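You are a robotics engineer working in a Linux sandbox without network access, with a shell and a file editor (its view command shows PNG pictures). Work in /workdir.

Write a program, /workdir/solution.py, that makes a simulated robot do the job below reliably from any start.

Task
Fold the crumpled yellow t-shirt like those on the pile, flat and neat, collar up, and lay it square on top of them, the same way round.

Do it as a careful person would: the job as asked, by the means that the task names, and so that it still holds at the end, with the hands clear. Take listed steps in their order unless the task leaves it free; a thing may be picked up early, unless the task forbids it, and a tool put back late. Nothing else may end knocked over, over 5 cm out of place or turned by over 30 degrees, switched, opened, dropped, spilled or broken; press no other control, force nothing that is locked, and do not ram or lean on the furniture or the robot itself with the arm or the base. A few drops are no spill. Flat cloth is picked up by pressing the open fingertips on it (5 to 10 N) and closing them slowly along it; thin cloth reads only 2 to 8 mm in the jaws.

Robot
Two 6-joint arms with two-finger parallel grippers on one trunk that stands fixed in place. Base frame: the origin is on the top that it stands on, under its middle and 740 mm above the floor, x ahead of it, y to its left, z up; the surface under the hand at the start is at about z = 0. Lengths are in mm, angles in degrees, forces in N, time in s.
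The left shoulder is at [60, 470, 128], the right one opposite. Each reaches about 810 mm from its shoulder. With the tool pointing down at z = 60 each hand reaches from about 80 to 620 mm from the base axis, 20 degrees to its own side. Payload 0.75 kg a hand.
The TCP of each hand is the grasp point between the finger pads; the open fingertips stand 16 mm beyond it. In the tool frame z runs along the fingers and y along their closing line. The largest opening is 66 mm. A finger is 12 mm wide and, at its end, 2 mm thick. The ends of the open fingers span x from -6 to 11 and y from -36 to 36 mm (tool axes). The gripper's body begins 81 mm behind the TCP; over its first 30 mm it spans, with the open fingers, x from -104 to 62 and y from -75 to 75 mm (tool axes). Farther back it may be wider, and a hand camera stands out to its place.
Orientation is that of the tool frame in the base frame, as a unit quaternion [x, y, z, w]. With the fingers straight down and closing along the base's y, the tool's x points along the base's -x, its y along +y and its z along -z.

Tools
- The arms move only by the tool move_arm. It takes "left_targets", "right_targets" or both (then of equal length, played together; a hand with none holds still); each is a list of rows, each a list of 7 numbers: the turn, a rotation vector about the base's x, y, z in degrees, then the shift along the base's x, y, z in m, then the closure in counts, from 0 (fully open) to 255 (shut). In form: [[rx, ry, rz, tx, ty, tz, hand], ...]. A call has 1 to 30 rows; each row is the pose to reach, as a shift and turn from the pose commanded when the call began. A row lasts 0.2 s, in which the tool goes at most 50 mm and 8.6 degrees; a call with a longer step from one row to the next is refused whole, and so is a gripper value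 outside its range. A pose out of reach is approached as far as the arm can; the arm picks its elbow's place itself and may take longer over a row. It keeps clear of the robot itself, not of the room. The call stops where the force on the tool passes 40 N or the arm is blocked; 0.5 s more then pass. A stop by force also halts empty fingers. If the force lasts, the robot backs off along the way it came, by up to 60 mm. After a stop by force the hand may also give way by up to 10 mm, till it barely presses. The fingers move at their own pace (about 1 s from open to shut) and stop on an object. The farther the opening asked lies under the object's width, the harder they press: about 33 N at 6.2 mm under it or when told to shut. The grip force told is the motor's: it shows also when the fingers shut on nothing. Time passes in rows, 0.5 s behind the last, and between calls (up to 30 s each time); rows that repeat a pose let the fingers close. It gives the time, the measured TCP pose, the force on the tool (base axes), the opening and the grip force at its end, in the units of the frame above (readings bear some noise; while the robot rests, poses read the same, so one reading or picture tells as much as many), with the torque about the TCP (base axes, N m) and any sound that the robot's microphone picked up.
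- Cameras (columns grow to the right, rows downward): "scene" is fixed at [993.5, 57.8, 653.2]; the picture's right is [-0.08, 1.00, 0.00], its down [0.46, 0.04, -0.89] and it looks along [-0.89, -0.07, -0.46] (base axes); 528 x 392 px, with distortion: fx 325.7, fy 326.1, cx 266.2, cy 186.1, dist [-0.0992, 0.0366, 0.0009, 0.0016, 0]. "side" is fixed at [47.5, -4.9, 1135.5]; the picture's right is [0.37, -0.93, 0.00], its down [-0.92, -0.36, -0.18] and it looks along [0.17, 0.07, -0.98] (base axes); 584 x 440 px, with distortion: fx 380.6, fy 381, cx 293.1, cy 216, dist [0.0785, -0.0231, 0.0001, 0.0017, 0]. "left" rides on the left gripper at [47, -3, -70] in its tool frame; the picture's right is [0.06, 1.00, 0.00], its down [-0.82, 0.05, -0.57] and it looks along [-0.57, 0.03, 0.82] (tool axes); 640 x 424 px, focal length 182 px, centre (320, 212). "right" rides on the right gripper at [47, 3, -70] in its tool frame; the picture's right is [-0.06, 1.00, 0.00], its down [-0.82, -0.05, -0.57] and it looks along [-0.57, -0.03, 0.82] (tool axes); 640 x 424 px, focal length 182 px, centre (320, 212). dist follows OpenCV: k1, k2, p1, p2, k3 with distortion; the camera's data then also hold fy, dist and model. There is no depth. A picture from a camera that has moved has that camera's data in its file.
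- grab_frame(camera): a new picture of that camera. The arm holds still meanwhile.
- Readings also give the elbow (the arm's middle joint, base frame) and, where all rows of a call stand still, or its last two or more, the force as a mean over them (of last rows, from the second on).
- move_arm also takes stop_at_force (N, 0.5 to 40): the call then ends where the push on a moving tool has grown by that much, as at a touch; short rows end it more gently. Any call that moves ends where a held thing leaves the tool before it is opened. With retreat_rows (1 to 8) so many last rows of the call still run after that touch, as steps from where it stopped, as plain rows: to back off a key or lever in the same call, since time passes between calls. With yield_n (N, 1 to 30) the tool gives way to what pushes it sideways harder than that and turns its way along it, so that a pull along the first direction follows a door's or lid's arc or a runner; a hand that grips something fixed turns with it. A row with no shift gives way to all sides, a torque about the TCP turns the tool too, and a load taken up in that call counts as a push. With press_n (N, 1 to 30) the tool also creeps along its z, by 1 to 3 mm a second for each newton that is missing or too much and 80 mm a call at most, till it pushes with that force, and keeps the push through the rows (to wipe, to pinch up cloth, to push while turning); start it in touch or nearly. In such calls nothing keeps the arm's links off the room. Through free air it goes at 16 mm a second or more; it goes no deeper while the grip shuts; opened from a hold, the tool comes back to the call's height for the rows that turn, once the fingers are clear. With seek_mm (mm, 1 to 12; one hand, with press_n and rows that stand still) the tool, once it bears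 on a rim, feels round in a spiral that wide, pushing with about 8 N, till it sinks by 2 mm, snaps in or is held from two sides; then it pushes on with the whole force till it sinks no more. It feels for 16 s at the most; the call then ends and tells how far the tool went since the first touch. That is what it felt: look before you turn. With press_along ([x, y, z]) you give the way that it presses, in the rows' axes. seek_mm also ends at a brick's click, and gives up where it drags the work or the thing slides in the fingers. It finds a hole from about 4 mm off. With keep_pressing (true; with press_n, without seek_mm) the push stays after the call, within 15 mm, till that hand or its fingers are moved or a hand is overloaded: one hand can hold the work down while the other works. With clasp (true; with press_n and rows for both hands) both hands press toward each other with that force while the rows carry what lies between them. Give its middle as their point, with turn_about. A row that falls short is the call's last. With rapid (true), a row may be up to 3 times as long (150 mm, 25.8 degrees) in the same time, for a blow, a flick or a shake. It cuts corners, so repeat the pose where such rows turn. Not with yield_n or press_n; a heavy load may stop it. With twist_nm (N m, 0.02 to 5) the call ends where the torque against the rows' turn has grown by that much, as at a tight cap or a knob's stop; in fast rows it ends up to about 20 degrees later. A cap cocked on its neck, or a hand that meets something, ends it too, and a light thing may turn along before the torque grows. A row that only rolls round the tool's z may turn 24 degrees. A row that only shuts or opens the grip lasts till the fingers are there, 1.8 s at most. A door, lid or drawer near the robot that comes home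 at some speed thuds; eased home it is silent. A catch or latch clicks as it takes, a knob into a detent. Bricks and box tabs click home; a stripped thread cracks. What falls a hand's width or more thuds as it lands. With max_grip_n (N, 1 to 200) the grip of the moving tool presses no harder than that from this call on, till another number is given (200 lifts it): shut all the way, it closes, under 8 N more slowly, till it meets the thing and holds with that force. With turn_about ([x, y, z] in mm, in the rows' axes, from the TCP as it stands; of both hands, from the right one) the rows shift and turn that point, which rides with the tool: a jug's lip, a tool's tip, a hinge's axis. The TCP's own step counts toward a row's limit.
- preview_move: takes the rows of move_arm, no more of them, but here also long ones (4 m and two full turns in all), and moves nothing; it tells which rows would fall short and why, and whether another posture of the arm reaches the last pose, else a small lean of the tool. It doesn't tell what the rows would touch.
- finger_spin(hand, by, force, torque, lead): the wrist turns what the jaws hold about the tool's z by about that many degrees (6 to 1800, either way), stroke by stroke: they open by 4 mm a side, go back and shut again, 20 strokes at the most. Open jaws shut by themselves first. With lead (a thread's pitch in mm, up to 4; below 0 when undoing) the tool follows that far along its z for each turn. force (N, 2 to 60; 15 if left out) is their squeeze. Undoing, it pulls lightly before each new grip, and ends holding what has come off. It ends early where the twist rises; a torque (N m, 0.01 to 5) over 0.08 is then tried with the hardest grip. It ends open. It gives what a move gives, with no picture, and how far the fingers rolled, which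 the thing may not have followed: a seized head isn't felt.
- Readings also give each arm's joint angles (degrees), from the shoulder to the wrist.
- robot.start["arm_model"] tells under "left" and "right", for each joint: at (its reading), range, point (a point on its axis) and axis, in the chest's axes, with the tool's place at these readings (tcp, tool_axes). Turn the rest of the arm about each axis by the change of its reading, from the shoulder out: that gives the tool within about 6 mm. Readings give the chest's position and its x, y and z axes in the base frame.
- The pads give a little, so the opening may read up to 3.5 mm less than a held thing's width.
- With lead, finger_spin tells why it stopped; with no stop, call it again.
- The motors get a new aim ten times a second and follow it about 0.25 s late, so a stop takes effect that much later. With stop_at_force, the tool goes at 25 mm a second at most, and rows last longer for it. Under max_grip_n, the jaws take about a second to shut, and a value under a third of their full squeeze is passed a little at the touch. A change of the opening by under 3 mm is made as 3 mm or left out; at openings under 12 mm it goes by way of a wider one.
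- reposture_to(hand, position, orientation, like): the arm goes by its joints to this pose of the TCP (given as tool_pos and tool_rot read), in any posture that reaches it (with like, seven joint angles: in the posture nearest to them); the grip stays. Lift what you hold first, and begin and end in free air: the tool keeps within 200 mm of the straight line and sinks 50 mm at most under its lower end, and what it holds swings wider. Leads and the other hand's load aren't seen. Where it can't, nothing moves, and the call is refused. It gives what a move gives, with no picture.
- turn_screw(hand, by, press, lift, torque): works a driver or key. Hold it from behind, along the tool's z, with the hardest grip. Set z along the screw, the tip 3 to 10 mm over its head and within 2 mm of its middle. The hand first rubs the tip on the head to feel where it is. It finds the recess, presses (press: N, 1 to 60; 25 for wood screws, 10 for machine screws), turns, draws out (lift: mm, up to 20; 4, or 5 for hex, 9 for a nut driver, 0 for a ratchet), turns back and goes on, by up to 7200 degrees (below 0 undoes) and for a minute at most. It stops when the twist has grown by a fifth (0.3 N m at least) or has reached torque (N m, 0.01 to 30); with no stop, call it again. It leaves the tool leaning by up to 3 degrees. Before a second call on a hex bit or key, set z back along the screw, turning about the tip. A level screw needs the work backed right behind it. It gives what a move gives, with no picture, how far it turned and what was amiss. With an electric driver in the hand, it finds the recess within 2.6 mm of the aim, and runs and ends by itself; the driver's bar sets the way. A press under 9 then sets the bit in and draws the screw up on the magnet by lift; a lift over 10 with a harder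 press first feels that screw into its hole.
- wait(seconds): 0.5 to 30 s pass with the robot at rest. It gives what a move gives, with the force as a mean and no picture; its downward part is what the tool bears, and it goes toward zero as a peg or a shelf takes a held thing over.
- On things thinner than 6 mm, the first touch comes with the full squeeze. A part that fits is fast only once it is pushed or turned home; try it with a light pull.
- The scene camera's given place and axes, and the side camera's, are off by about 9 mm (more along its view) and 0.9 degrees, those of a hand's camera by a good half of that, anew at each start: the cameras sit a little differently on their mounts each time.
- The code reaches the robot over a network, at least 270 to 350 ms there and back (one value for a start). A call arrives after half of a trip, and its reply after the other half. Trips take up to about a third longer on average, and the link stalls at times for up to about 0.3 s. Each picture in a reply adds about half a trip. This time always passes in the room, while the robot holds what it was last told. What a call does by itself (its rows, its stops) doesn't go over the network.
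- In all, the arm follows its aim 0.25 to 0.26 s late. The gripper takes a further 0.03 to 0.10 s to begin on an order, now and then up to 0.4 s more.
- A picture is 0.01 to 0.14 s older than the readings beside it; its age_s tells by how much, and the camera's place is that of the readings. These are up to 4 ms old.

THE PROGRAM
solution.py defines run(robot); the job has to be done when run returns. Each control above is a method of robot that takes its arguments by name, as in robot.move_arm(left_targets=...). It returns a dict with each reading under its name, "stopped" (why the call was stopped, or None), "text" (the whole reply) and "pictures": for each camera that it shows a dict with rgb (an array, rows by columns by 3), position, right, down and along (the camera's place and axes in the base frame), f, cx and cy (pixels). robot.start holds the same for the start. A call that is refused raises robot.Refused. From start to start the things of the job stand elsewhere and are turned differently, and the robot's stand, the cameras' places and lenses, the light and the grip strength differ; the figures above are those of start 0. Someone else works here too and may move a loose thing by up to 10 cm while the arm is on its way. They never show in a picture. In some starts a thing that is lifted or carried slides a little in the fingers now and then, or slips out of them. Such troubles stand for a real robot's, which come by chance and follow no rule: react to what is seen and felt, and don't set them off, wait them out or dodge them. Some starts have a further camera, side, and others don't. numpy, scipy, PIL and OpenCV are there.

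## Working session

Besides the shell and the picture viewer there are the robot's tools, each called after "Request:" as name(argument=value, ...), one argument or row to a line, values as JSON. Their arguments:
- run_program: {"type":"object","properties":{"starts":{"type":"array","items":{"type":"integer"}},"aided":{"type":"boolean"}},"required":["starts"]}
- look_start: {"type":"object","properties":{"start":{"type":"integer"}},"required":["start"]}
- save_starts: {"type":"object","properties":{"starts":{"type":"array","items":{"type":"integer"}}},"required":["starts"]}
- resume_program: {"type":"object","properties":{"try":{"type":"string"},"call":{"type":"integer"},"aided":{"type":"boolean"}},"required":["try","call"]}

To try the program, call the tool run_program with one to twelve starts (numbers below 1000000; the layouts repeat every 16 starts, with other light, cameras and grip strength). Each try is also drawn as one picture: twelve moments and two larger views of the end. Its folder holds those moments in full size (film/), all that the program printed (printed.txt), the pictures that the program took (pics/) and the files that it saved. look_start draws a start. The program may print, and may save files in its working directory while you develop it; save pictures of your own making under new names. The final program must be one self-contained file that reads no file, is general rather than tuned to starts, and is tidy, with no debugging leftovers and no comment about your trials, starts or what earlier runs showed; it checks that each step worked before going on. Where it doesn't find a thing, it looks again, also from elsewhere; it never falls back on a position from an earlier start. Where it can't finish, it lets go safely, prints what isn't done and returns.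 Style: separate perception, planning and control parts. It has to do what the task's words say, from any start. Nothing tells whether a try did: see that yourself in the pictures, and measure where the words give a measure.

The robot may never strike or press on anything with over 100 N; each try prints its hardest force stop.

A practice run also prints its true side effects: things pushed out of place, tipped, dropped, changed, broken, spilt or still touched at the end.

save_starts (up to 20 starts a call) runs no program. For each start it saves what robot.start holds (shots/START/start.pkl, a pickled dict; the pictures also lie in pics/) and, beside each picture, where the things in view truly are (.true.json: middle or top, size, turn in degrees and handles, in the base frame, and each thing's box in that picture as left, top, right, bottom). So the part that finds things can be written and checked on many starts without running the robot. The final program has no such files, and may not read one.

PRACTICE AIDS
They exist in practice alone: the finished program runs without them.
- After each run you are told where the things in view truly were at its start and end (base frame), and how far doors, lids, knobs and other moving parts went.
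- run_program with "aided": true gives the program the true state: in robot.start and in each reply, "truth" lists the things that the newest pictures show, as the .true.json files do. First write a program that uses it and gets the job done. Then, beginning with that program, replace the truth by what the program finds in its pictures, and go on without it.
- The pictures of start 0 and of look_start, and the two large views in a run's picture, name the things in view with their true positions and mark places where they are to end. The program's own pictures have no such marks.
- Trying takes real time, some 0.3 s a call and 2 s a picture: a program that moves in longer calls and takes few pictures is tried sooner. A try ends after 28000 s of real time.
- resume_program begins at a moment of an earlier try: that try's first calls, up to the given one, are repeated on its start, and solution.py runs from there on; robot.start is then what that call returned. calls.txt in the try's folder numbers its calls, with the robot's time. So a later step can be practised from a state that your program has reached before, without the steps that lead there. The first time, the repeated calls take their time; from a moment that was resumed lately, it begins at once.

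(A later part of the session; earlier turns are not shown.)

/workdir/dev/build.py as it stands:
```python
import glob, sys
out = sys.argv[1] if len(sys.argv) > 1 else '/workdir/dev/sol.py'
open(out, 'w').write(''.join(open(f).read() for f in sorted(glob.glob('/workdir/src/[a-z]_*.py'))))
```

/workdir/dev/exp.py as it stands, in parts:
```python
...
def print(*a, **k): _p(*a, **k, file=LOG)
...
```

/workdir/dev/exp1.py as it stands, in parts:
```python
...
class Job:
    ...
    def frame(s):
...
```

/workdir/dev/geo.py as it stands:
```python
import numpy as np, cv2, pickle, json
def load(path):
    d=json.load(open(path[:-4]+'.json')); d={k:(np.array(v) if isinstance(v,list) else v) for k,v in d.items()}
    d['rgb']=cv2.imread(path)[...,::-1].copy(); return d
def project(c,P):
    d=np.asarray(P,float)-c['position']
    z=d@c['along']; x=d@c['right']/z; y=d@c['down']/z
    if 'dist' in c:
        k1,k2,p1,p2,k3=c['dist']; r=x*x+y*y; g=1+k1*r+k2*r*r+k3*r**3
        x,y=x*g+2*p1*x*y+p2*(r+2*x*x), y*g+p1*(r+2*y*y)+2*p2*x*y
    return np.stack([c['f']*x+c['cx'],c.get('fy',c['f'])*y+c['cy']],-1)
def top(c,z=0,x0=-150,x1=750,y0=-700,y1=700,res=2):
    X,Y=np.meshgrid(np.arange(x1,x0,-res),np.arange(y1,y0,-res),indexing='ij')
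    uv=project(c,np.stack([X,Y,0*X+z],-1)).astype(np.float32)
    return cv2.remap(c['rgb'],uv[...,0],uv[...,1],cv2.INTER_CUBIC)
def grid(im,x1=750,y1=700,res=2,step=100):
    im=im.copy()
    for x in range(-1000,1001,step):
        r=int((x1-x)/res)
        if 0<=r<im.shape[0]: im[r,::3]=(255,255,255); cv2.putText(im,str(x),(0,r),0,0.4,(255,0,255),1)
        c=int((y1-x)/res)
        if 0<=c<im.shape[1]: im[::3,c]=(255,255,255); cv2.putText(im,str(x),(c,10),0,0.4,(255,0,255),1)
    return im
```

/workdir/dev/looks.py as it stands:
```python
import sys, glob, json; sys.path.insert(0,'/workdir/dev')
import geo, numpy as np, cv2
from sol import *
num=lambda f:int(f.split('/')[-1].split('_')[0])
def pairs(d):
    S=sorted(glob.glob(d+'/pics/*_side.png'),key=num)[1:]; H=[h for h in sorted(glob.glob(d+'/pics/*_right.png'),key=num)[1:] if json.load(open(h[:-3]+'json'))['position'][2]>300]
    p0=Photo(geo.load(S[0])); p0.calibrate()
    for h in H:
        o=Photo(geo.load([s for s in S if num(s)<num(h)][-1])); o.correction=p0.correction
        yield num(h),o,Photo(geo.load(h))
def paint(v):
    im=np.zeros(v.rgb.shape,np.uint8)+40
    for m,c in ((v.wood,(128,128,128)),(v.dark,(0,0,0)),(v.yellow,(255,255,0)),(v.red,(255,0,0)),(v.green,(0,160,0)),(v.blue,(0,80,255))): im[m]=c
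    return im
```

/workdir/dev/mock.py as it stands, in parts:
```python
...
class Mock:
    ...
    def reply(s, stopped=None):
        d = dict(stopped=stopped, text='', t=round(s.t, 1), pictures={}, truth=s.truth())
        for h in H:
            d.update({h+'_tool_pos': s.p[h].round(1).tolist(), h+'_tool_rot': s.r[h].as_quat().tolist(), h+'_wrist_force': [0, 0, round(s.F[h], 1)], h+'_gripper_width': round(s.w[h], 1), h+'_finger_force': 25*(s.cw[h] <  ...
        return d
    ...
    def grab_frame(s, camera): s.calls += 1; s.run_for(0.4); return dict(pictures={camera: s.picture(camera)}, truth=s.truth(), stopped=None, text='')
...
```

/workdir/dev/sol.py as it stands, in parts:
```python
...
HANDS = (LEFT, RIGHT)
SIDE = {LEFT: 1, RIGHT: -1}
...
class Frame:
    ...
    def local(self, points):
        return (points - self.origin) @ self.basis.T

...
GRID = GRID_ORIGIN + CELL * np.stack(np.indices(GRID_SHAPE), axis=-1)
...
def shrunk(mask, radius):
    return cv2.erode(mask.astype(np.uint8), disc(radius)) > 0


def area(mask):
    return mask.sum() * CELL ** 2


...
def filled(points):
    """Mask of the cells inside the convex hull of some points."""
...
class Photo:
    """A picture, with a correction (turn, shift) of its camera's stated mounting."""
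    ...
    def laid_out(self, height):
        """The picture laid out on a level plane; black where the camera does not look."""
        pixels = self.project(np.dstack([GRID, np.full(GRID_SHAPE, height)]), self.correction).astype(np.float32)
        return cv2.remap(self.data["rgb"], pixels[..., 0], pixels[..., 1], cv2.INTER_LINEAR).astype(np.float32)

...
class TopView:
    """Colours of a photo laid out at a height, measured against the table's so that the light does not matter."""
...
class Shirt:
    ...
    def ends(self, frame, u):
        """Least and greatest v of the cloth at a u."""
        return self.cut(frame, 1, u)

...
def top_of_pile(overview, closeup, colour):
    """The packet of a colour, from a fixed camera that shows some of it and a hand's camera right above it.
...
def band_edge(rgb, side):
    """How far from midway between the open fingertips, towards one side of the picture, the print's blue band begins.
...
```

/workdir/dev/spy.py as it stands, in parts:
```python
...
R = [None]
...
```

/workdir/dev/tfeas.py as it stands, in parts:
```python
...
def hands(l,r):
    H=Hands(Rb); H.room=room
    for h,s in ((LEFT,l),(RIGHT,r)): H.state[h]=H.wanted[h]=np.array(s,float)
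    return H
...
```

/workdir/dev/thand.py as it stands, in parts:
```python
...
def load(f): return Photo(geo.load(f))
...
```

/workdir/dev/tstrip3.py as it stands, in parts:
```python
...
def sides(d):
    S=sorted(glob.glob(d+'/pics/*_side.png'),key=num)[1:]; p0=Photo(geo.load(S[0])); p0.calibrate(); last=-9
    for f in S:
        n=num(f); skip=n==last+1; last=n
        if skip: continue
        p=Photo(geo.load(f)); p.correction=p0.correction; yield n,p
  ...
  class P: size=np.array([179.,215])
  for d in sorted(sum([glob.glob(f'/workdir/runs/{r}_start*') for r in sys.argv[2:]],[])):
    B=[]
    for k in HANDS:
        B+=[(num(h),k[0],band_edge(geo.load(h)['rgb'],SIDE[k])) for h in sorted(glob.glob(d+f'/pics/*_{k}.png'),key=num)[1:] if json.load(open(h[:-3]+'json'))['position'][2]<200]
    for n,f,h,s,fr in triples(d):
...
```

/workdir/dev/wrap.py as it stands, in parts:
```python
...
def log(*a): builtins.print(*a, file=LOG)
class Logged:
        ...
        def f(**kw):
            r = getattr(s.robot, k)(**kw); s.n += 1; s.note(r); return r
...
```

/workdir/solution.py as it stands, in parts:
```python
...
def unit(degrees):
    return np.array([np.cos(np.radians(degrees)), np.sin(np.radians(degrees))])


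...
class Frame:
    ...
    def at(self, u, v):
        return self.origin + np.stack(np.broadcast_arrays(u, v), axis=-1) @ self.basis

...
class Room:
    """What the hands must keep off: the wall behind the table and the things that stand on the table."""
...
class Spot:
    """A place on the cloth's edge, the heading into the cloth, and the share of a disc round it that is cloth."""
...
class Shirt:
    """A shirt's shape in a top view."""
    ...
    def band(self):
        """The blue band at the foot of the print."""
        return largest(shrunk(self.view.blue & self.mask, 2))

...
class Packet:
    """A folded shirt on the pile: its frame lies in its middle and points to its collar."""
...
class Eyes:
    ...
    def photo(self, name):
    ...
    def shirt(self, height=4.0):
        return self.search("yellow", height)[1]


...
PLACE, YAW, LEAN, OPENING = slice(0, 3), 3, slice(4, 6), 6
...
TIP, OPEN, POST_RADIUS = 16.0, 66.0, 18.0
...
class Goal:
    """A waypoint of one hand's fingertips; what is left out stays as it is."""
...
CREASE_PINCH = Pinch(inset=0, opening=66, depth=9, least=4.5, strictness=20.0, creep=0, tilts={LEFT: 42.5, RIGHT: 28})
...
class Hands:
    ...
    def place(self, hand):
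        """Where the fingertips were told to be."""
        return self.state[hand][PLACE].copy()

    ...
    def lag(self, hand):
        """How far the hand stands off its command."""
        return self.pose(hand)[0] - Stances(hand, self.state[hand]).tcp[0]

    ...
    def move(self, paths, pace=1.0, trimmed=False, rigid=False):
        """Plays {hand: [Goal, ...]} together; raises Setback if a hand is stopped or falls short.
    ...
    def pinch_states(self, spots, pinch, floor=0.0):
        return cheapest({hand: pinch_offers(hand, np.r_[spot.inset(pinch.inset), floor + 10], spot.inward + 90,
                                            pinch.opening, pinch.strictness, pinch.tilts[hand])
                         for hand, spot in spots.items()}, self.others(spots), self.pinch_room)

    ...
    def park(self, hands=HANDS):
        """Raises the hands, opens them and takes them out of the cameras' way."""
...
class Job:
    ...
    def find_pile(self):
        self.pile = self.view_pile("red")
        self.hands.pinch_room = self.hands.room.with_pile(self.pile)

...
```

```bash
cd /workdir; cat > dev/tcams.py <<'E'
import sys, glob, pickle; sys.path.insert(0,'/workdir/dev')
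from looks import *
np.set_printoptions(precision=0, suppress=True, linewidth=220)
rows=[]; cast={k:[] for k in ('side','scene','left','right')}
flat=filled([(100,-130),(480,-120),(540,135),(420,380),(60,200)]); pile=filled([(20,-345),(20,-157),(250,-345),(250,-157)])
for d in sorted(glob.glob('/workdir/shots/*'),key=lambda d:int(d.split('/')[-1])):
    n=int(d.split('/')[-1]); st=pickle.load(open(d+'/start.pkl','rb')); P=st['pictures']
    for k,c in P.items():
        rgb=Photo(c).laid_out(0.); m=(rgb.sum(2)>0)&TopView.TABLE_MIDDLE; t=rgb[m]; t=t[t.sum(1)>np.percentile(t.sum(1),50)]; t=np.median(t,0)
        cast[k].append((n,*t))
    if 'side' not in P: print(n,'NO SIDE'); continue
    p=Photo(P['side']); seen=p.laid_out(4.).sum(2)>0; s2=p.laid_out(75.).sum(2)>0
    rows.append((int(GRID[seen[:,370],370][:,0].max()),n,round(seen[flat].mean(),2),round(s2[pile].mean(),2),round(P['side']['f']/P['side']['rgb'].shape[1],2),P['side']['rgb'].shape[:2]))
print('x reach of side',[r[:5] for r in sorted(rows)[:12]])
print('pile seen',[(r[1],float(r[3])) for r in sorted(rows,key=lambda r:r[3])[:25]])
for k,v in cast.items():
    v=np.array(v); r=np.log(v[:,1]/v[:,2]); b=np.log(v[:,3]/v[:,2])
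    print(k,'clipped',int((v[:,1:].max(1)>250).sum()),'of',len(v),'| bluest',*v[np.argsort(r-b)[:5]],'| reddest',*v[np.argsort(b-r)[:3]],'| bright',*v[np.argsort(-v[:,2])[:3]],'| dark',*v[np.argsort(v[:,2])[:2]])
E
python3 dev/tcams.py | sed 's/np.float64//g'
```

```text
x reach of side [(484, 262, (0.93), (0.6), 1.0), (504, 102, (0.97), (0.81), 1.0), (622, 101, (1.0), (1.0), 1.0), (642, 228, (1.0), (1.0), 0.99), (650, 243, (1.0), (0.88), 0.94), (654, 229, (1.0), (1.0), 1.0), (656, 236, (1.0), (0.09), 0.83), (658, 0, (1.0), (1.0), 0.65), (658, 1, (1.0), (1.0), 0.81), (658, 2, (1.0), (1.0), 0.9), (658, 3, (1.0), (1.0), 0.71), (658, 4, (1.0), (1.0), 0.74)]
pile seen [(236, 0.09), (262, 0.6), (17, 0.65), (102, 0.81), (243, 0.88), (999, 0.96), (255, 0.98), (0, 1.0), (1, 1.0), (2, 1.0), (3, 1.0), (4, 1.0), (5, 1.0), (6, 1.0), (7, 1.0), (8, 1.0), (9, 1.0), (10, 1.0), (11, 1.0), (12, 1.0), (13, 1.0), (14, 1.0), (15, 1.0), (16, 1.0), (18, 1.0)]
side clipped 1 of 136 | bluest [110. 138. 139. 138.] [ 28. 158. 162. 155.] [239. 146. 145. 139.] [ 21. 157. 157. 149.] [265. 181. 181. 170.] | reddest [215. 170. 129. 103.] [102. 178. 155. 126.] [900008.    153.    132.    109.] | bright [251. 254. 246. 229.] [246. 215. 198. 179.] [12345.   215.   195.   170.] | dark [80007.   114.   110.   100.] [50004.   126.   115.   100.]
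scene clipped 1 of 136 | bluest [120011.    211.    223.    238.] [ 23. 214. 223. 233.] [241. 203. 209. 216.] [200. 241. 253. 254.] [225. 165. 174. 173.] | reddest [900008.    186.    156.    125.] [261. 184. 159. 131.] [234. 164. 143. 117.] | bright [200. 241. 253. 254.] [  0. 241. 244. 246.] [ 23. 214. 223. 233.] | dark [249. 114. 107.  94.] [111. 140. 126. 106.]
left clipped 0 of 136 | bluest [110. 158. 153. 150.] [241. 190. 187. 180.] [238. 212. 212. 199.] [243. 183. 180. 171.] [239. 166. 165. 155.] | reddest [60005.   172.   152.   125.] [247. 206. 179. 150.] [215. 166. 146. 121.] | bright [109. 242. 235. 224.] [228. 250. 232. 203.] [232. 247. 219. 191.] | dark [233. 138. 126. 113.] [262. 143. 131. 117.]
right clipped 2 of 136 | bluest [110.  87. 210. 255.] [212. 167. 169. 166.] [241. 167. 167. 164.] [239. 168. 170. 162.] [230. 171. 168. 162.] | reddest [108. 215. 171. 134.] [900008.    184.    159.    129.] [232. 212. 180. 150.] | bright [210. 255. 253. 221.] [ 29. 244. 228. 202.] [ 24. 250. 219. 180.] | dark [255. 106.  95.  81.] [262. 136. 126. 115.]
```

```bash
cd /workdir; cat > dev/tskew.py <<'E'
import sys, pickle; sys.path.insert(0,'/workdir/dev')
from tstrip3 import *
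out=[]
for d in sorted(sum([glob.glob(f'/workdir/runs/{r}_start*') for r in sys.argv[1:]],[])):
    if d.endswith('110'): continue
    B=sorted((num(h),k,h) for k in HANDS for h in sorted(glob.glob(d+f'/pics/*_{k}.png'),key=num)[1:] if json.load(open(h[:-3]+'json'))['position'][2]<200)
    S=list(sides(d)); pile=None
    for n,o,c in pairs(d):
        on=area(TopView(o,60.).yellow&filled([(40,-330),(40,-170),(230,-330),(230,-170)]))>8000
        try:
            if not on: pile=top_of_pile(o,c,'red'); n0=n; continue
            p=top_of_pile(o,c,'yellow')
        except Setback: continue
        E=[(k,band_edge(geo.load(h)['rgb'],SIDE[k]),np.array(json.load(open(h[:-3]+'json'))['position'])) for m,k,h in B if n0<m<n]
        if len(E)<4 or any(e[1] is None for e in E): continue
        held=[q for m,q in S if n0<m<n-3]; held=[q for q in held if area(TopView(q,60.).dark&filled([(40,-330),(40,-170),(230,-330),(230,-170)]))>3000]
        fr=pile.frame; sh=p.shirt; mid=sh.sides(fr,-80).mean(); us=np.arange(-55,56,10.)
        e=np.array([sh.ends(fr,mid+u)[0] for u in us]); slant=np.degrees(np.polyfit(us,e,1)[0])
        v=TopView(held[-1],pile.top+10); Y=fr.local(GRID[shrunk(v.yellow,2)]); Y=Y[(abs(Y[:,0])<120)&(Y[:,1]<-50)&(Y[:,1]>-160)]
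        hm=np.percentile(Y[:,0],[1,99]) if len(Y)>50 else np.array([np.nan]*2)
        he=np.array([Y[abs(Y[:,0]-hm.mean()-u)<4,1].min(initial=0) for u in us]); ok=he<-60; hs=np.degrees(np.polyfit(us[ok],he[ok],1)[0]) if ok.sum()>5 else np.nan
        out.append(dict(run=d[-12:],n=n,d1=E[0][1]-E[1][1],d2=E[-2][1]-E[-1][1],m1=(E[0][1]+E[1][1])/2,slant=slant,mid=mid,far=sh.sides(fr,60).mean(),near=e.mean()+pile.size[1]/2,lay=len(held),hs=hs,hm=hm.mean(),hn=np.median(he[ok])+pile.size[1]/2 if ok.any() else np.nan,top=pile.top,w=p.size[0],L=p.size[1],wc=np.ptp(sh.sides(fr,-80))))
        print(*[f'{k} {v:.0f}' if not isinstance(v,str) else v[-11:].replace('_start',':') for k,v in out[-1].items()])
pickle.dump(out,open('/tmp/skew.pkl','wb'))
E
python3 dev/tskew.py 020 021 022 > /tmp/skew.txt; python3 - <<'E'
import pickle,numpy as np
o=[r for r in pickle.load(open('/tmp/skew.pkl','rb')) if not r['run'].endswith('105')]; K=[k for k in o[0] if k not in('run','n')]; A={k:np.array([r[k] for r in o],float) for k in K}
print(len(o),' '.join(f'{k} {np.nanmean(A[k]):.1f}±{np.nanstd(A[k]):.1f}' for k in K))
for y,x in (('slant','d1'),('slant','hs'),('slant','d2'),('mid','d1'),('mid','hm'),('mid','slant'),('far','slant'),('near','m1'),('near','hn'),('near','top'),('w','lay'),('w','top'),('wc','top'),('wc','lay')):
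    m=np.isfinite(A[x]+A[y]); c=np.polyfit(A[x][m],A[y][m],1); print(y,'~',x,c.round(2),'r %.2f'%np.corrcoef(A[x][m],A[y][m])[0,1],'res %.1f'%np.std(A[y][m]-np.polyval(c,A[x][m])))
E
awk '{print $1,"d1",$5,"slant",$11,"mid",$13,"far",$15,"near",$17,"lay",$19,"held",$21,$23,$25,"top",$27,"w",$29,$33}' /tmp/skew.txt | sort -t: -k2 -n | column -c 200
```

```text
36 d1 -0.7±8.1 d2 -0.8±2.1 m1 15.3±5.4 slant -1.3±5.3 mid 0.8±6.3 far 0.6±5.6 near -3.4±5.3 lay 1.6±0.8 hs -1.4±7.1 hm -7.6±12.8 hn 27.9±7.0 top 64.6±8.4 w 187.9±10.3 L 222.3±5.1 wc 159.3±8.6
slant ~ d1 [ 0.39 -0.97] r 0.60 res 4.2
slant ~ hs [ 0.51 -0.6 ] r 0.68 res 3.9
slant ~ d2 [-0.18 -1.39] r -0.07 res 5.3
mid ~ d1 [0.18 0.95] r 0.23 res 6.2
mid ~ hm [0.13 1.78] r 0.25 res 6.1
mid ~ slant [0.44 1.37] r 0.37 res 5.9
far ~ slant [-0.37  0.1 ] r -0.35 res 5.2
near ~ m1 [-0.29  1.02] r -0.29 res 5.1
near ~ hn [  0.45 -15.83] r 0.59 res 4.3
near ~ top [  0.29 -22.33] r 0.46 res 4.7
w ~ lay [  1.01 186.37] r 0.07 res 10.2
w ~ top [-1.4000e-01  1.9715e+02] r -0.12 res 10.2
wc ~ top [ -0.33 180.33] r -0.32 res 8.1
wc ~ lay [ -1.82 162.13] r -0.16 res 8.4bash: column: command not found
```

```bash
cd /workdir; cat > dev/v23.py <<'E'
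import sys; sys.path.insert(0, '/workdir/dev')
from spy import *
def run(robot):
    R[0] = robot = Logged(robot); job = Job(robot); hands = job.hands
    hands.park(); hands.room = Room(job.eyes.shirt().view); robot.grab_frame(camera='scene')
    try: job.find_pile(); pile = job.pile; v = np.percentile(pile.frame.local(GRID[pile.shirt.band()])[:, 1], 3)-3
    except Setback:
        pile = Packet(Shirt(TopView(job.eyes.photo('side'), 52.), 'red'), 62.); v = np.percentile(pile.frame.local(GRID[pile.shirt.band()])[:, 1], 3)-3
    log('BAND %.1f' % v, pile.frame.at(0, v), pile.frame.origin, '%.1f' % pile.frame.axis, 'top %.1f' % pile.top)
    spots = {h: Spot(pile.frame.at(SIDE[h]*30, v+4), pile.frame.axis-90*SIDE[h]) for h in HANDS}
    states = hands.pinch_states(spots, CREASE_PINCH, pile.top); log('STATES', states)
    away = {h: [Goal(s[PLACE]+(*130*unit(pile.frame.axis), 130), s[YAW], s[LEAN], OPEN)] for h, s in states.items()}
    hands.move(away, pace=1.5)
    hands.move({h: [Goal((*s[:2], pile.top+75))] for h, s in states.items()})
    hands.move({h: [Goal((*s[:2], pile.top+32), rows=2)] for h, s in states.items()}, trimmed=True)
    read = lambda h: hands.place(h)+hands.lag(h)
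    done = {}; Z = {h: [] for h in HANDS}
    for i in range(12):
        b = {h: read(h)[2] for h in HANDS if h not in done}
        if not b: break
        hands.move({h: [Goal(hands.place(h)-(0, 0, 8))] for h in b}, rigid=True)
        for h in b:
            Z[h].append('%.0f:%.1f(%.0f)' % (hands.place(h)[2], read(h)[2], hands.reply[h+'_wrist_force'][2]))
            if b[h]-read(h)[2] < 3: done[h] = 1
    for h in HANDS: log('TOUCH', h, *Z[h], 'at %.1f %.1f' % tuple(read(h)[:2])); robot.grab_frame(camera=h)
    robot.grab_frame(camera='side')
    hands.move({h: [Goal(hands.place(h)+(0, 0, 60)), *away[h]] for h in HANDS}); hands.park(); robot.grab_frame(camera='side')
E
python3 dev/build.py; cp dev/v23.py solution.py; timeout 200 python3 dev/mock.py 20 dev/v23.py "flat=(330,100,10,True)"; grep -v "#" mock/m_start20/log.txt
```

```text
mock 20 sim 25 real 4
LOOK run area 1406
PILE red [ 133. -253.] 1.3 [178. 215.] 64
BAND -84.4 [  48. -254.] [ 133. -253.] 1.3 top 63.7
STATES {'left': array([  52., -224.,   74.,  -99.,   -8.,  -51.,   66.]), 'right': array([  53., -284.,   74.,   91.,   -1.,   24.,   66.])}
TOUCH left 87:87.5(0) 79:79.5(0) 71:71.5(0) 63:63.5(0) 55:62.0(13) at 51.1 -224.4
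TOUCH right 87:87.4(0) 79:79.4(0) 71:71.4(0) 63:63.4(0) 55:62.0(13) at 52.4 -284.4
```

```bash
cd /workdir; ls; wc -l src/*.py; cat dev/v23.py; head -5 solution.py
```

```text
dev
mock
pics
runs
shots
solution.py
src
start0
view
   64 src/a_head.py
  188 src/b_see.py
  284 src/c_shape.py
  124 src/d_arm.py
  257 src/e_plan.py
  177 src/f_ctl.py
  223 src/g_job.py
 1317 total
import sys; sys.path.insert(0, '/workdir/dev')
from spy import *
def run(robot):
    R[0] = robot = Logged(robot); job = Job(robot); hands = job.hands
    hands.park(); hands.room = Room(job.eyes.shirt().view); robot.grab_frame(camera='scene')
    try: job.find_pile(); pile = job.pile; v = np.percentile(pile.frame.local(GRID[pile.shirt.band()])[:, 1], 3)-3
    except Setback:
        pile = Packet(Shirt(TopView(job.eyes.photo('side'), 52.), 'red'), 62.); v = np.percentile(pile.frame.local(GRID[pile.shirt.band()])[:, 1], 3)-3
    log('BAND %.1f' % v, pile.frame.at(0, v), pile.frame.origin, '%.1f' % pile.frame.axis, 'top %.1f' % pile.top)
    spots = {h: Spot(pile.frame.at(SIDE[h]*30, v+4), pile.frame.axis-90*SIDE[h]) for h in HANDS}
    states = hands.pinch_states(spots, CREASE_PINCH, pile.top); log('STATES', states)
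    away = {h: [Goal(s[PLACE]+(*130*unit(pile.frame.axis), 130), s[YAW], s[LEAN], OPEN)] for h, s in states.items()}
    hands.move(away, pace=1.5)
    hands.move({h: [Goal((*s[:2], pile.top+75))] for h, s in states.items()})
    hands.move({h: [Goal((*s[:2], pile.top+32), rows=2)] for h, s in states.items()}, trimmed=True)
    read = lambda h: hands.place(h)+hands.lag(h)
    done = {}; Z = {h: [] for h in HANDS}
    for i in range(12):
        b = {h: read(h)[2] for h in HANDS if h not in done}
        if not b: break
        hands.move({h: [Goal(hands.place(h)-(0, 0, 8))] for h in b}, rigid=True)
        for h in b:
            Z[h].append('%.0f:%.1f(%.0f)' % (hands.place(h)[2], read(h)[2], hands.reply[h+'_wrist_force'][2]))
            if b[h]-read(h)[2] < 3: done[h] = 1
    for h in HANDS: log('TOUCH', h, *Z[h], 'at %.1f %.1f' % tuple(read(h)[:2])); robot.grab_frame(camera=h)
    robot.grab_frame(camera='side')
    hands.move({h: [Goal(hands.place(h)+(0, 0, 60)), *away[h]] for h in HANDS}); hands.park(); robot.grab_frame(camera='side')
import sys; sys.path.insert(0, '/workdir/dev')
from spy import *
def run(robot):
    R[0] = robot = Logged(robot); job = Job(robot); hands = job.hands
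    hands.park(); hands.room = Room(job.eyes.shirt().view); robot.grab_frame(camera='scene')
```

```bash
cd /workdir; cat src/a_head.py src/b_see.py
```

```text
"""Folds the crumpled yellow t-shirt and lays it on the pile of folded ones.

The shirt is hung from a corner, opened out between the two hands and draped flat by its hem. Its
sides are tucked under, and the strip is lifted at its middle and laid, doubled, on the pile.
Every stage is checked in a picture, and a shirt that comes out badly is spread and folded anew.

Lengths are in mm and angles in degrees, in the robot's base frame.
"""

from collections import namedtuple
from contextlib import suppress
from functools import partial
from itertools import permutations, zip_longest

import cv2
import numpy as np
from scipy import ndimage
from scipy.optimize import least_squares
from scipy.spatial.distance import cdist
from scipy.spatial.transform import Rotation

LEFT, RIGHT = "left", "right"
HANDS = (LEFT, RIGHT)
SIDE = {LEFT: 1, RIGHT: -1}


class Setback(Exception):
    """A step did not go as planned."""


def unit(degrees):
    return np.array([np.cos(np.radians(degrees)), np.sin(np.radians(degrees))])


def heading(vector):
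    return float(np.degrees(np.arctan2(vector[1], vector[0])))


def wrap(degrees, period=360):
    return (degrees + period / 2) % period - period / 2


def length(vectors):
    return np.linalg.norm(vectors, axis=-1)


class Frame:
    """A place on the table: v runs along the heading axis, u to the left of it."""

    def __init__(self, origin, axis):
        self.origin, self.axis = np.asarray(origin, float), axis
        self.basis = np.array([unit(axis + 90), unit(axis)])

    def at(self, u, v):
        return self.origin + np.stack(np.broadcast_arrays(u, v), axis=-1) @ self.basis

    def local(self, points):
        return (points - self.origin) @ self.basis.T

    def side(self, hand):
        """Sign of u on a hand's side."""
        return np.sign(self.basis[0, 1]) * SIDE[hand]


# ======================================================================================
# Perception: the table as seen from above
# ======================================================================================

CELL = 2.0
GRID_ORIGIN, GRID_SHAPE = np.array([-100.0, -620.0]), (380, 650)
GRID = GRID_ORIGIN + CELL * np.stack(np.indices(GRID_SHAPE), axis=-1)
BASE_PLATES, PLATE_RADIUS = np.array([[60.0, 470], [60.0, -470]]), 103.0


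def disc(radius):
    cells = int(round(radius / CELL))
    return (np.hypot(*np.ogrid[-cells:cells + 1, -cells:cells + 1]) <= cells + 0.3).astype(np.uint8)


def grown(mask, radius):
    return cv2.dilate(mask.astype(np.uint8), disc(radius)) > 0


def shrunk(mask, radius):
    return cv2.erode(mask.astype(np.uint8), disc(radius)) > 0


def area(mask):
    return mask.sum() * CELL ** 2


def distances(mask):
    """How far each cell is from a mask."""
    return CELL * ndimage.distance_transform_edt(~mask)


def largest(mask):
    labels, _ = ndimage.label(mask)
    return labels == 1 + np.argmax(np.bincount(labels.ravel(), minlength=2)[1:])


def filled(points):
    """Mask of the cells inside the convex hull of some points."""
    mask = np.zeros(GRID_SHAPE, np.uint8)
    if len(points):
        cells = np.round((np.asarray(points) - GRID_ORIGIN) / CELL).astype(np.int32)
        cv2.fillConvexPoly(mask, cv2.convexHull(cells[:, ::-1].copy()), 1)
    return mask > 0


def sample(image, points):
    """Values of a top view at points of the table."""
    cells = (np.asarray(points)[..., :2] - GRID_ORIGIN) / CELL
    return ndimage.map_coordinates(image, np.moveaxis(cells, -1, 0), output=float, order=1, mode="nearest")


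def outline(mask):
    """Evenly spaced points round a mask."""
    contours, _ = cv2.findContours(mask.astype(np.uint8), cv2.RETR_EXTERNAL, cv2.CHAIN_APPROX_NONE)
    points = GRID_ORIGIN + CELL * max(contours, key=len)[:, 0, ::-1]
    points = ndimage.gaussian_filter1d(points, 1.0, axis=0, mode="wrap")
    closed = np.r_[points, points[:1]]
    along = np.r_[0, np.cumsum(length(np.diff(closed, axis=0)))]
    return np.transpose([np.interp(np.arange(0, along[-1], CELL), along, column) for column in closed.T])


class Photo:
    """A picture, with a correction (turn, shift) of its camera's stated mounting."""

    def __init__(self, picture):
        self.data = picture
        self.correction = np.zeros(6)

    def position(self):
        return np.asarray(self.data["position"]) + self.correction[3:]

    def project(self, points, correction):
        data = self.data
        axes = Rotation.from_rotvec(correction[:3], degrees=True).apply([data["right"], data["down"], data["along"]])
        seen = (points - np.asarray(data["position"]) - correction[3:]) @ axes.T
        x, y = np.moveaxis(seen[..., :2] / np.maximum(seen[..., 2:], 1.0), -1, 0)
        k1, k2, p1, p2, k3 = data.get("dist", np.zeros(5))
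        r2 = np.minimum(x * x + y * y, 1.5)
        gain = 1 + r2 * (k1 + r2 * (k2 + r2 * k3))
        x, y = x * gain + 2 * p1 * x * y + p2 * (r2 + 2 * x * x), y * gain + p1 * (r2 + 2 * y * y) + 2 * p2 * x * y
        return np.stack([data["cx"] + data["f"] * x, data["cy"] + data.get("fy", data["f"]) * y], axis=-1)

    def laid_out(self, height):
        """The picture laid out on a level plane; black where the camera does not look."""
        pixels = self.project(np.dstack([GRID, np.full(GRID_SHAPE, height)]), self.correction).astype(np.float32)
        return cv2.remap(self.data["rgb"], pixels[..., 0], pixels[..., 1], cv2.INTER_LINEAR).astype(np.float32)

    def calibrate(self):
        """Corrects a fixed camera's mounting until the arms' octagonal base plates appear where they are."""
        marks = np.array([[*centre + (50, -50 * np.sign(centre[1])), 4.0] for centre in BASE_PLATES])
        for reach, step in ((40, 2.0), (5, 0.5)):
            brightness = self.laid_out(4.0).mean(axis=2)
            shifts = [plate_shift(brightness, centre, reach, step) for centre in BASE_PLATES]
            found = [index for index, shift in enumerate(shifts) if shift is not None]
            if not found:
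                return
            pixels = self.project(np.array([marks[index] + (*shifts[index], 0) for index in found]), self.correction)
            self.correction = least_squares(
                lambda trial: np.r_[3 * (self.project(marks[found], trial) - pixels).ravel(),
                                    trial / (0.55, 0.55, 0.55, 5, 5, 9)], self.correction).x


def plate_shift(brightness, centre, reach, step):
    """How far from its place a dark base plate appears, or None if too little of it shows."""
    sides = np.array([unit(-np.sign(centre[1]) * angle) for angle in (0, 45, 90, 135)])
    normals = np.repeat(sides, 12, axis=0)
    offsets = np.tile(np.linspace(-33, 33, 12), len(sides))[:, None]
    edge = centre + PLATE_RADIUS * normals + offsets * (normals[:, ::-1] * (1, -1))
    span = np.arange(-reach, reach + step, step)
    shifts = np.stack(np.meshgrid(span, span), axis=-1).reshape(-1, 1, 2)
    outer, inner = (sample(brightness, edge + shifts + gap * normals) for gap in (2.5, -2.5))
    contrast = np.clip((outer - inner) / (outer + inner + 1), -0.1, 0.6) * (inner > 12)
    best = np.argmax(contrast.sum(axis=1))
    clear_sides = (contrast[best].reshape(len(sides), -1) > 0.1).sum(axis=1) >= 4
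    return shifts[best, 0] if clear_sides.sum() >= 2 else None


class TopView:
    """Colours of a photo laid out at a height, measured against the table's so that the light does not matter."""

    TABLE_MIDDLE = filled([(180, -140), (610, -140), (610, 520), (180, 520)])

    def __init__(self, photo, height):
        self.rgb = photo.laid_out(height)
        self.seen = shrunk(self.rgb.sum(axis=2) > 0, 4)
        logs = np.log(cv2.GaussianBlur(self.rgb, (0, 0), 0.7) + 4)
        features = np.dstack([logs[..., 0] - logs[..., 1], logs[..., 2] - logs[..., 1], logs[..., 1]])
        table = features[self.seen & self.TABLE_MIDDLE]
        if not len(table):
            raise Setback("the table is not in view")
        table = table[(table[:, 1] > np.percentile(table[:, 1], 75) - 0.3)
                      & (table[:, 2] > np.percentile(table[:, 2], 75) - 0.6)]
        red, blue, self.light = np.moveaxis(features - np.median(table, axis=0), -1, 0)
        seed = self.seen & (blue < -0.5) & (red < -0.26 * blue) & (red > -0.15)
        self.yellow = self.seen & grown(shrunk(seed, 2), 6) & (blue < -0.33) & (red < 0.06 - 0.3 * blue)
        self.wood = self.seen & (np.abs(red) < 0.08) & (np.abs(blue) < 0.13)
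        self.red = self.seen & (red > 0.3) & (red > -0.7 * blue)
        self.blue = self.seen & (red < -0.22) & (blue > 0.05) & (self.light > -0.5)
        self.green = self.seen & (red < -0.08) & (blue < 0.02) & (self.light < -0.25)
        self.dark = self.seen & (self.light < -0.4) & (blue > 0.0) & (red < 0.1) & ~self.blue

    def fabric(self, colour):
        """The plain fabric of the largest shirt of a colour, on both sides of its print."""
        plain = getattr(self, colour)
        core = shrunk(plain, 2)
        return plain & largest(grown(core | shrunk(self.blue, 2) & grown(core, 12), 12))

    def garment(self, colour):
        """That shirt with its print."""
        fabric = self.fabric(colour)
        cool = shrunk(self.blue | self.green, 2) & filled(GRID[fabric])
        printed = grown(cool | shrunk(self.red, 2) & grown(cool, 50), 10) & shrunk(filled(GRID[fabric]), 2)
        return largest(ndimage.binary_fill_holes(shrunk(grown(fabric | printed, 2), 2)))


class Room:
    """What the hands must keep off: the wall behind the table and the things that stand on the table."""

    WALL_HEIGHT, THING_HEIGHT = 240.0, 100.0

    def __init__(self, view=None):
        self.obstacles = []
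        if view is None:
            return
        x = GRID[..., 0]
        table = filled(GRID[largest(shrunk(view.wood & (view.light > -0.7), 6))])
        shades = np.median(view.light[:, table.any(axis=0)], axis=1)
        wall = x[np.argmin(np.gradient(shades) * (x[:, 0] > x[table].max() - 50)), 0]
        things = table & ~view.wood & ~view.dark & ~grown(view.garment("yellow"), 14) & ~grown(view.garment("red"), 30)
        things = grown(shrunk(things & (x > PLATE_RADIUS + BASE_PLATES[0, 0]), 16), 16)
        self.obstacles = [(distances(mask), height)
                          for mask, height in ((x > wall, self.WALL_HEIGHT), (things, self.THING_HEIGHT)) if mask.any()]

    def with_pile(self, pile):
        """The room with the pile as a further obstacle, but for its soft top."""
        room = Room()
        room.obstacles = [*self.obstacles, (distances(pile.shirt.mask), pile.top - 10)]
        return room

    def distance(self, points):
        """How far points are from the nearest obstacle."""
        nearest = np.full(points.shape[:-1], np.inf)
        for aside, height in self.obstacles:
            nearest = np.minimum(nearest, np.hypot(sample(aside, points), np.maximum(points[..., 2] - height, 0)))
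        return nearest
```

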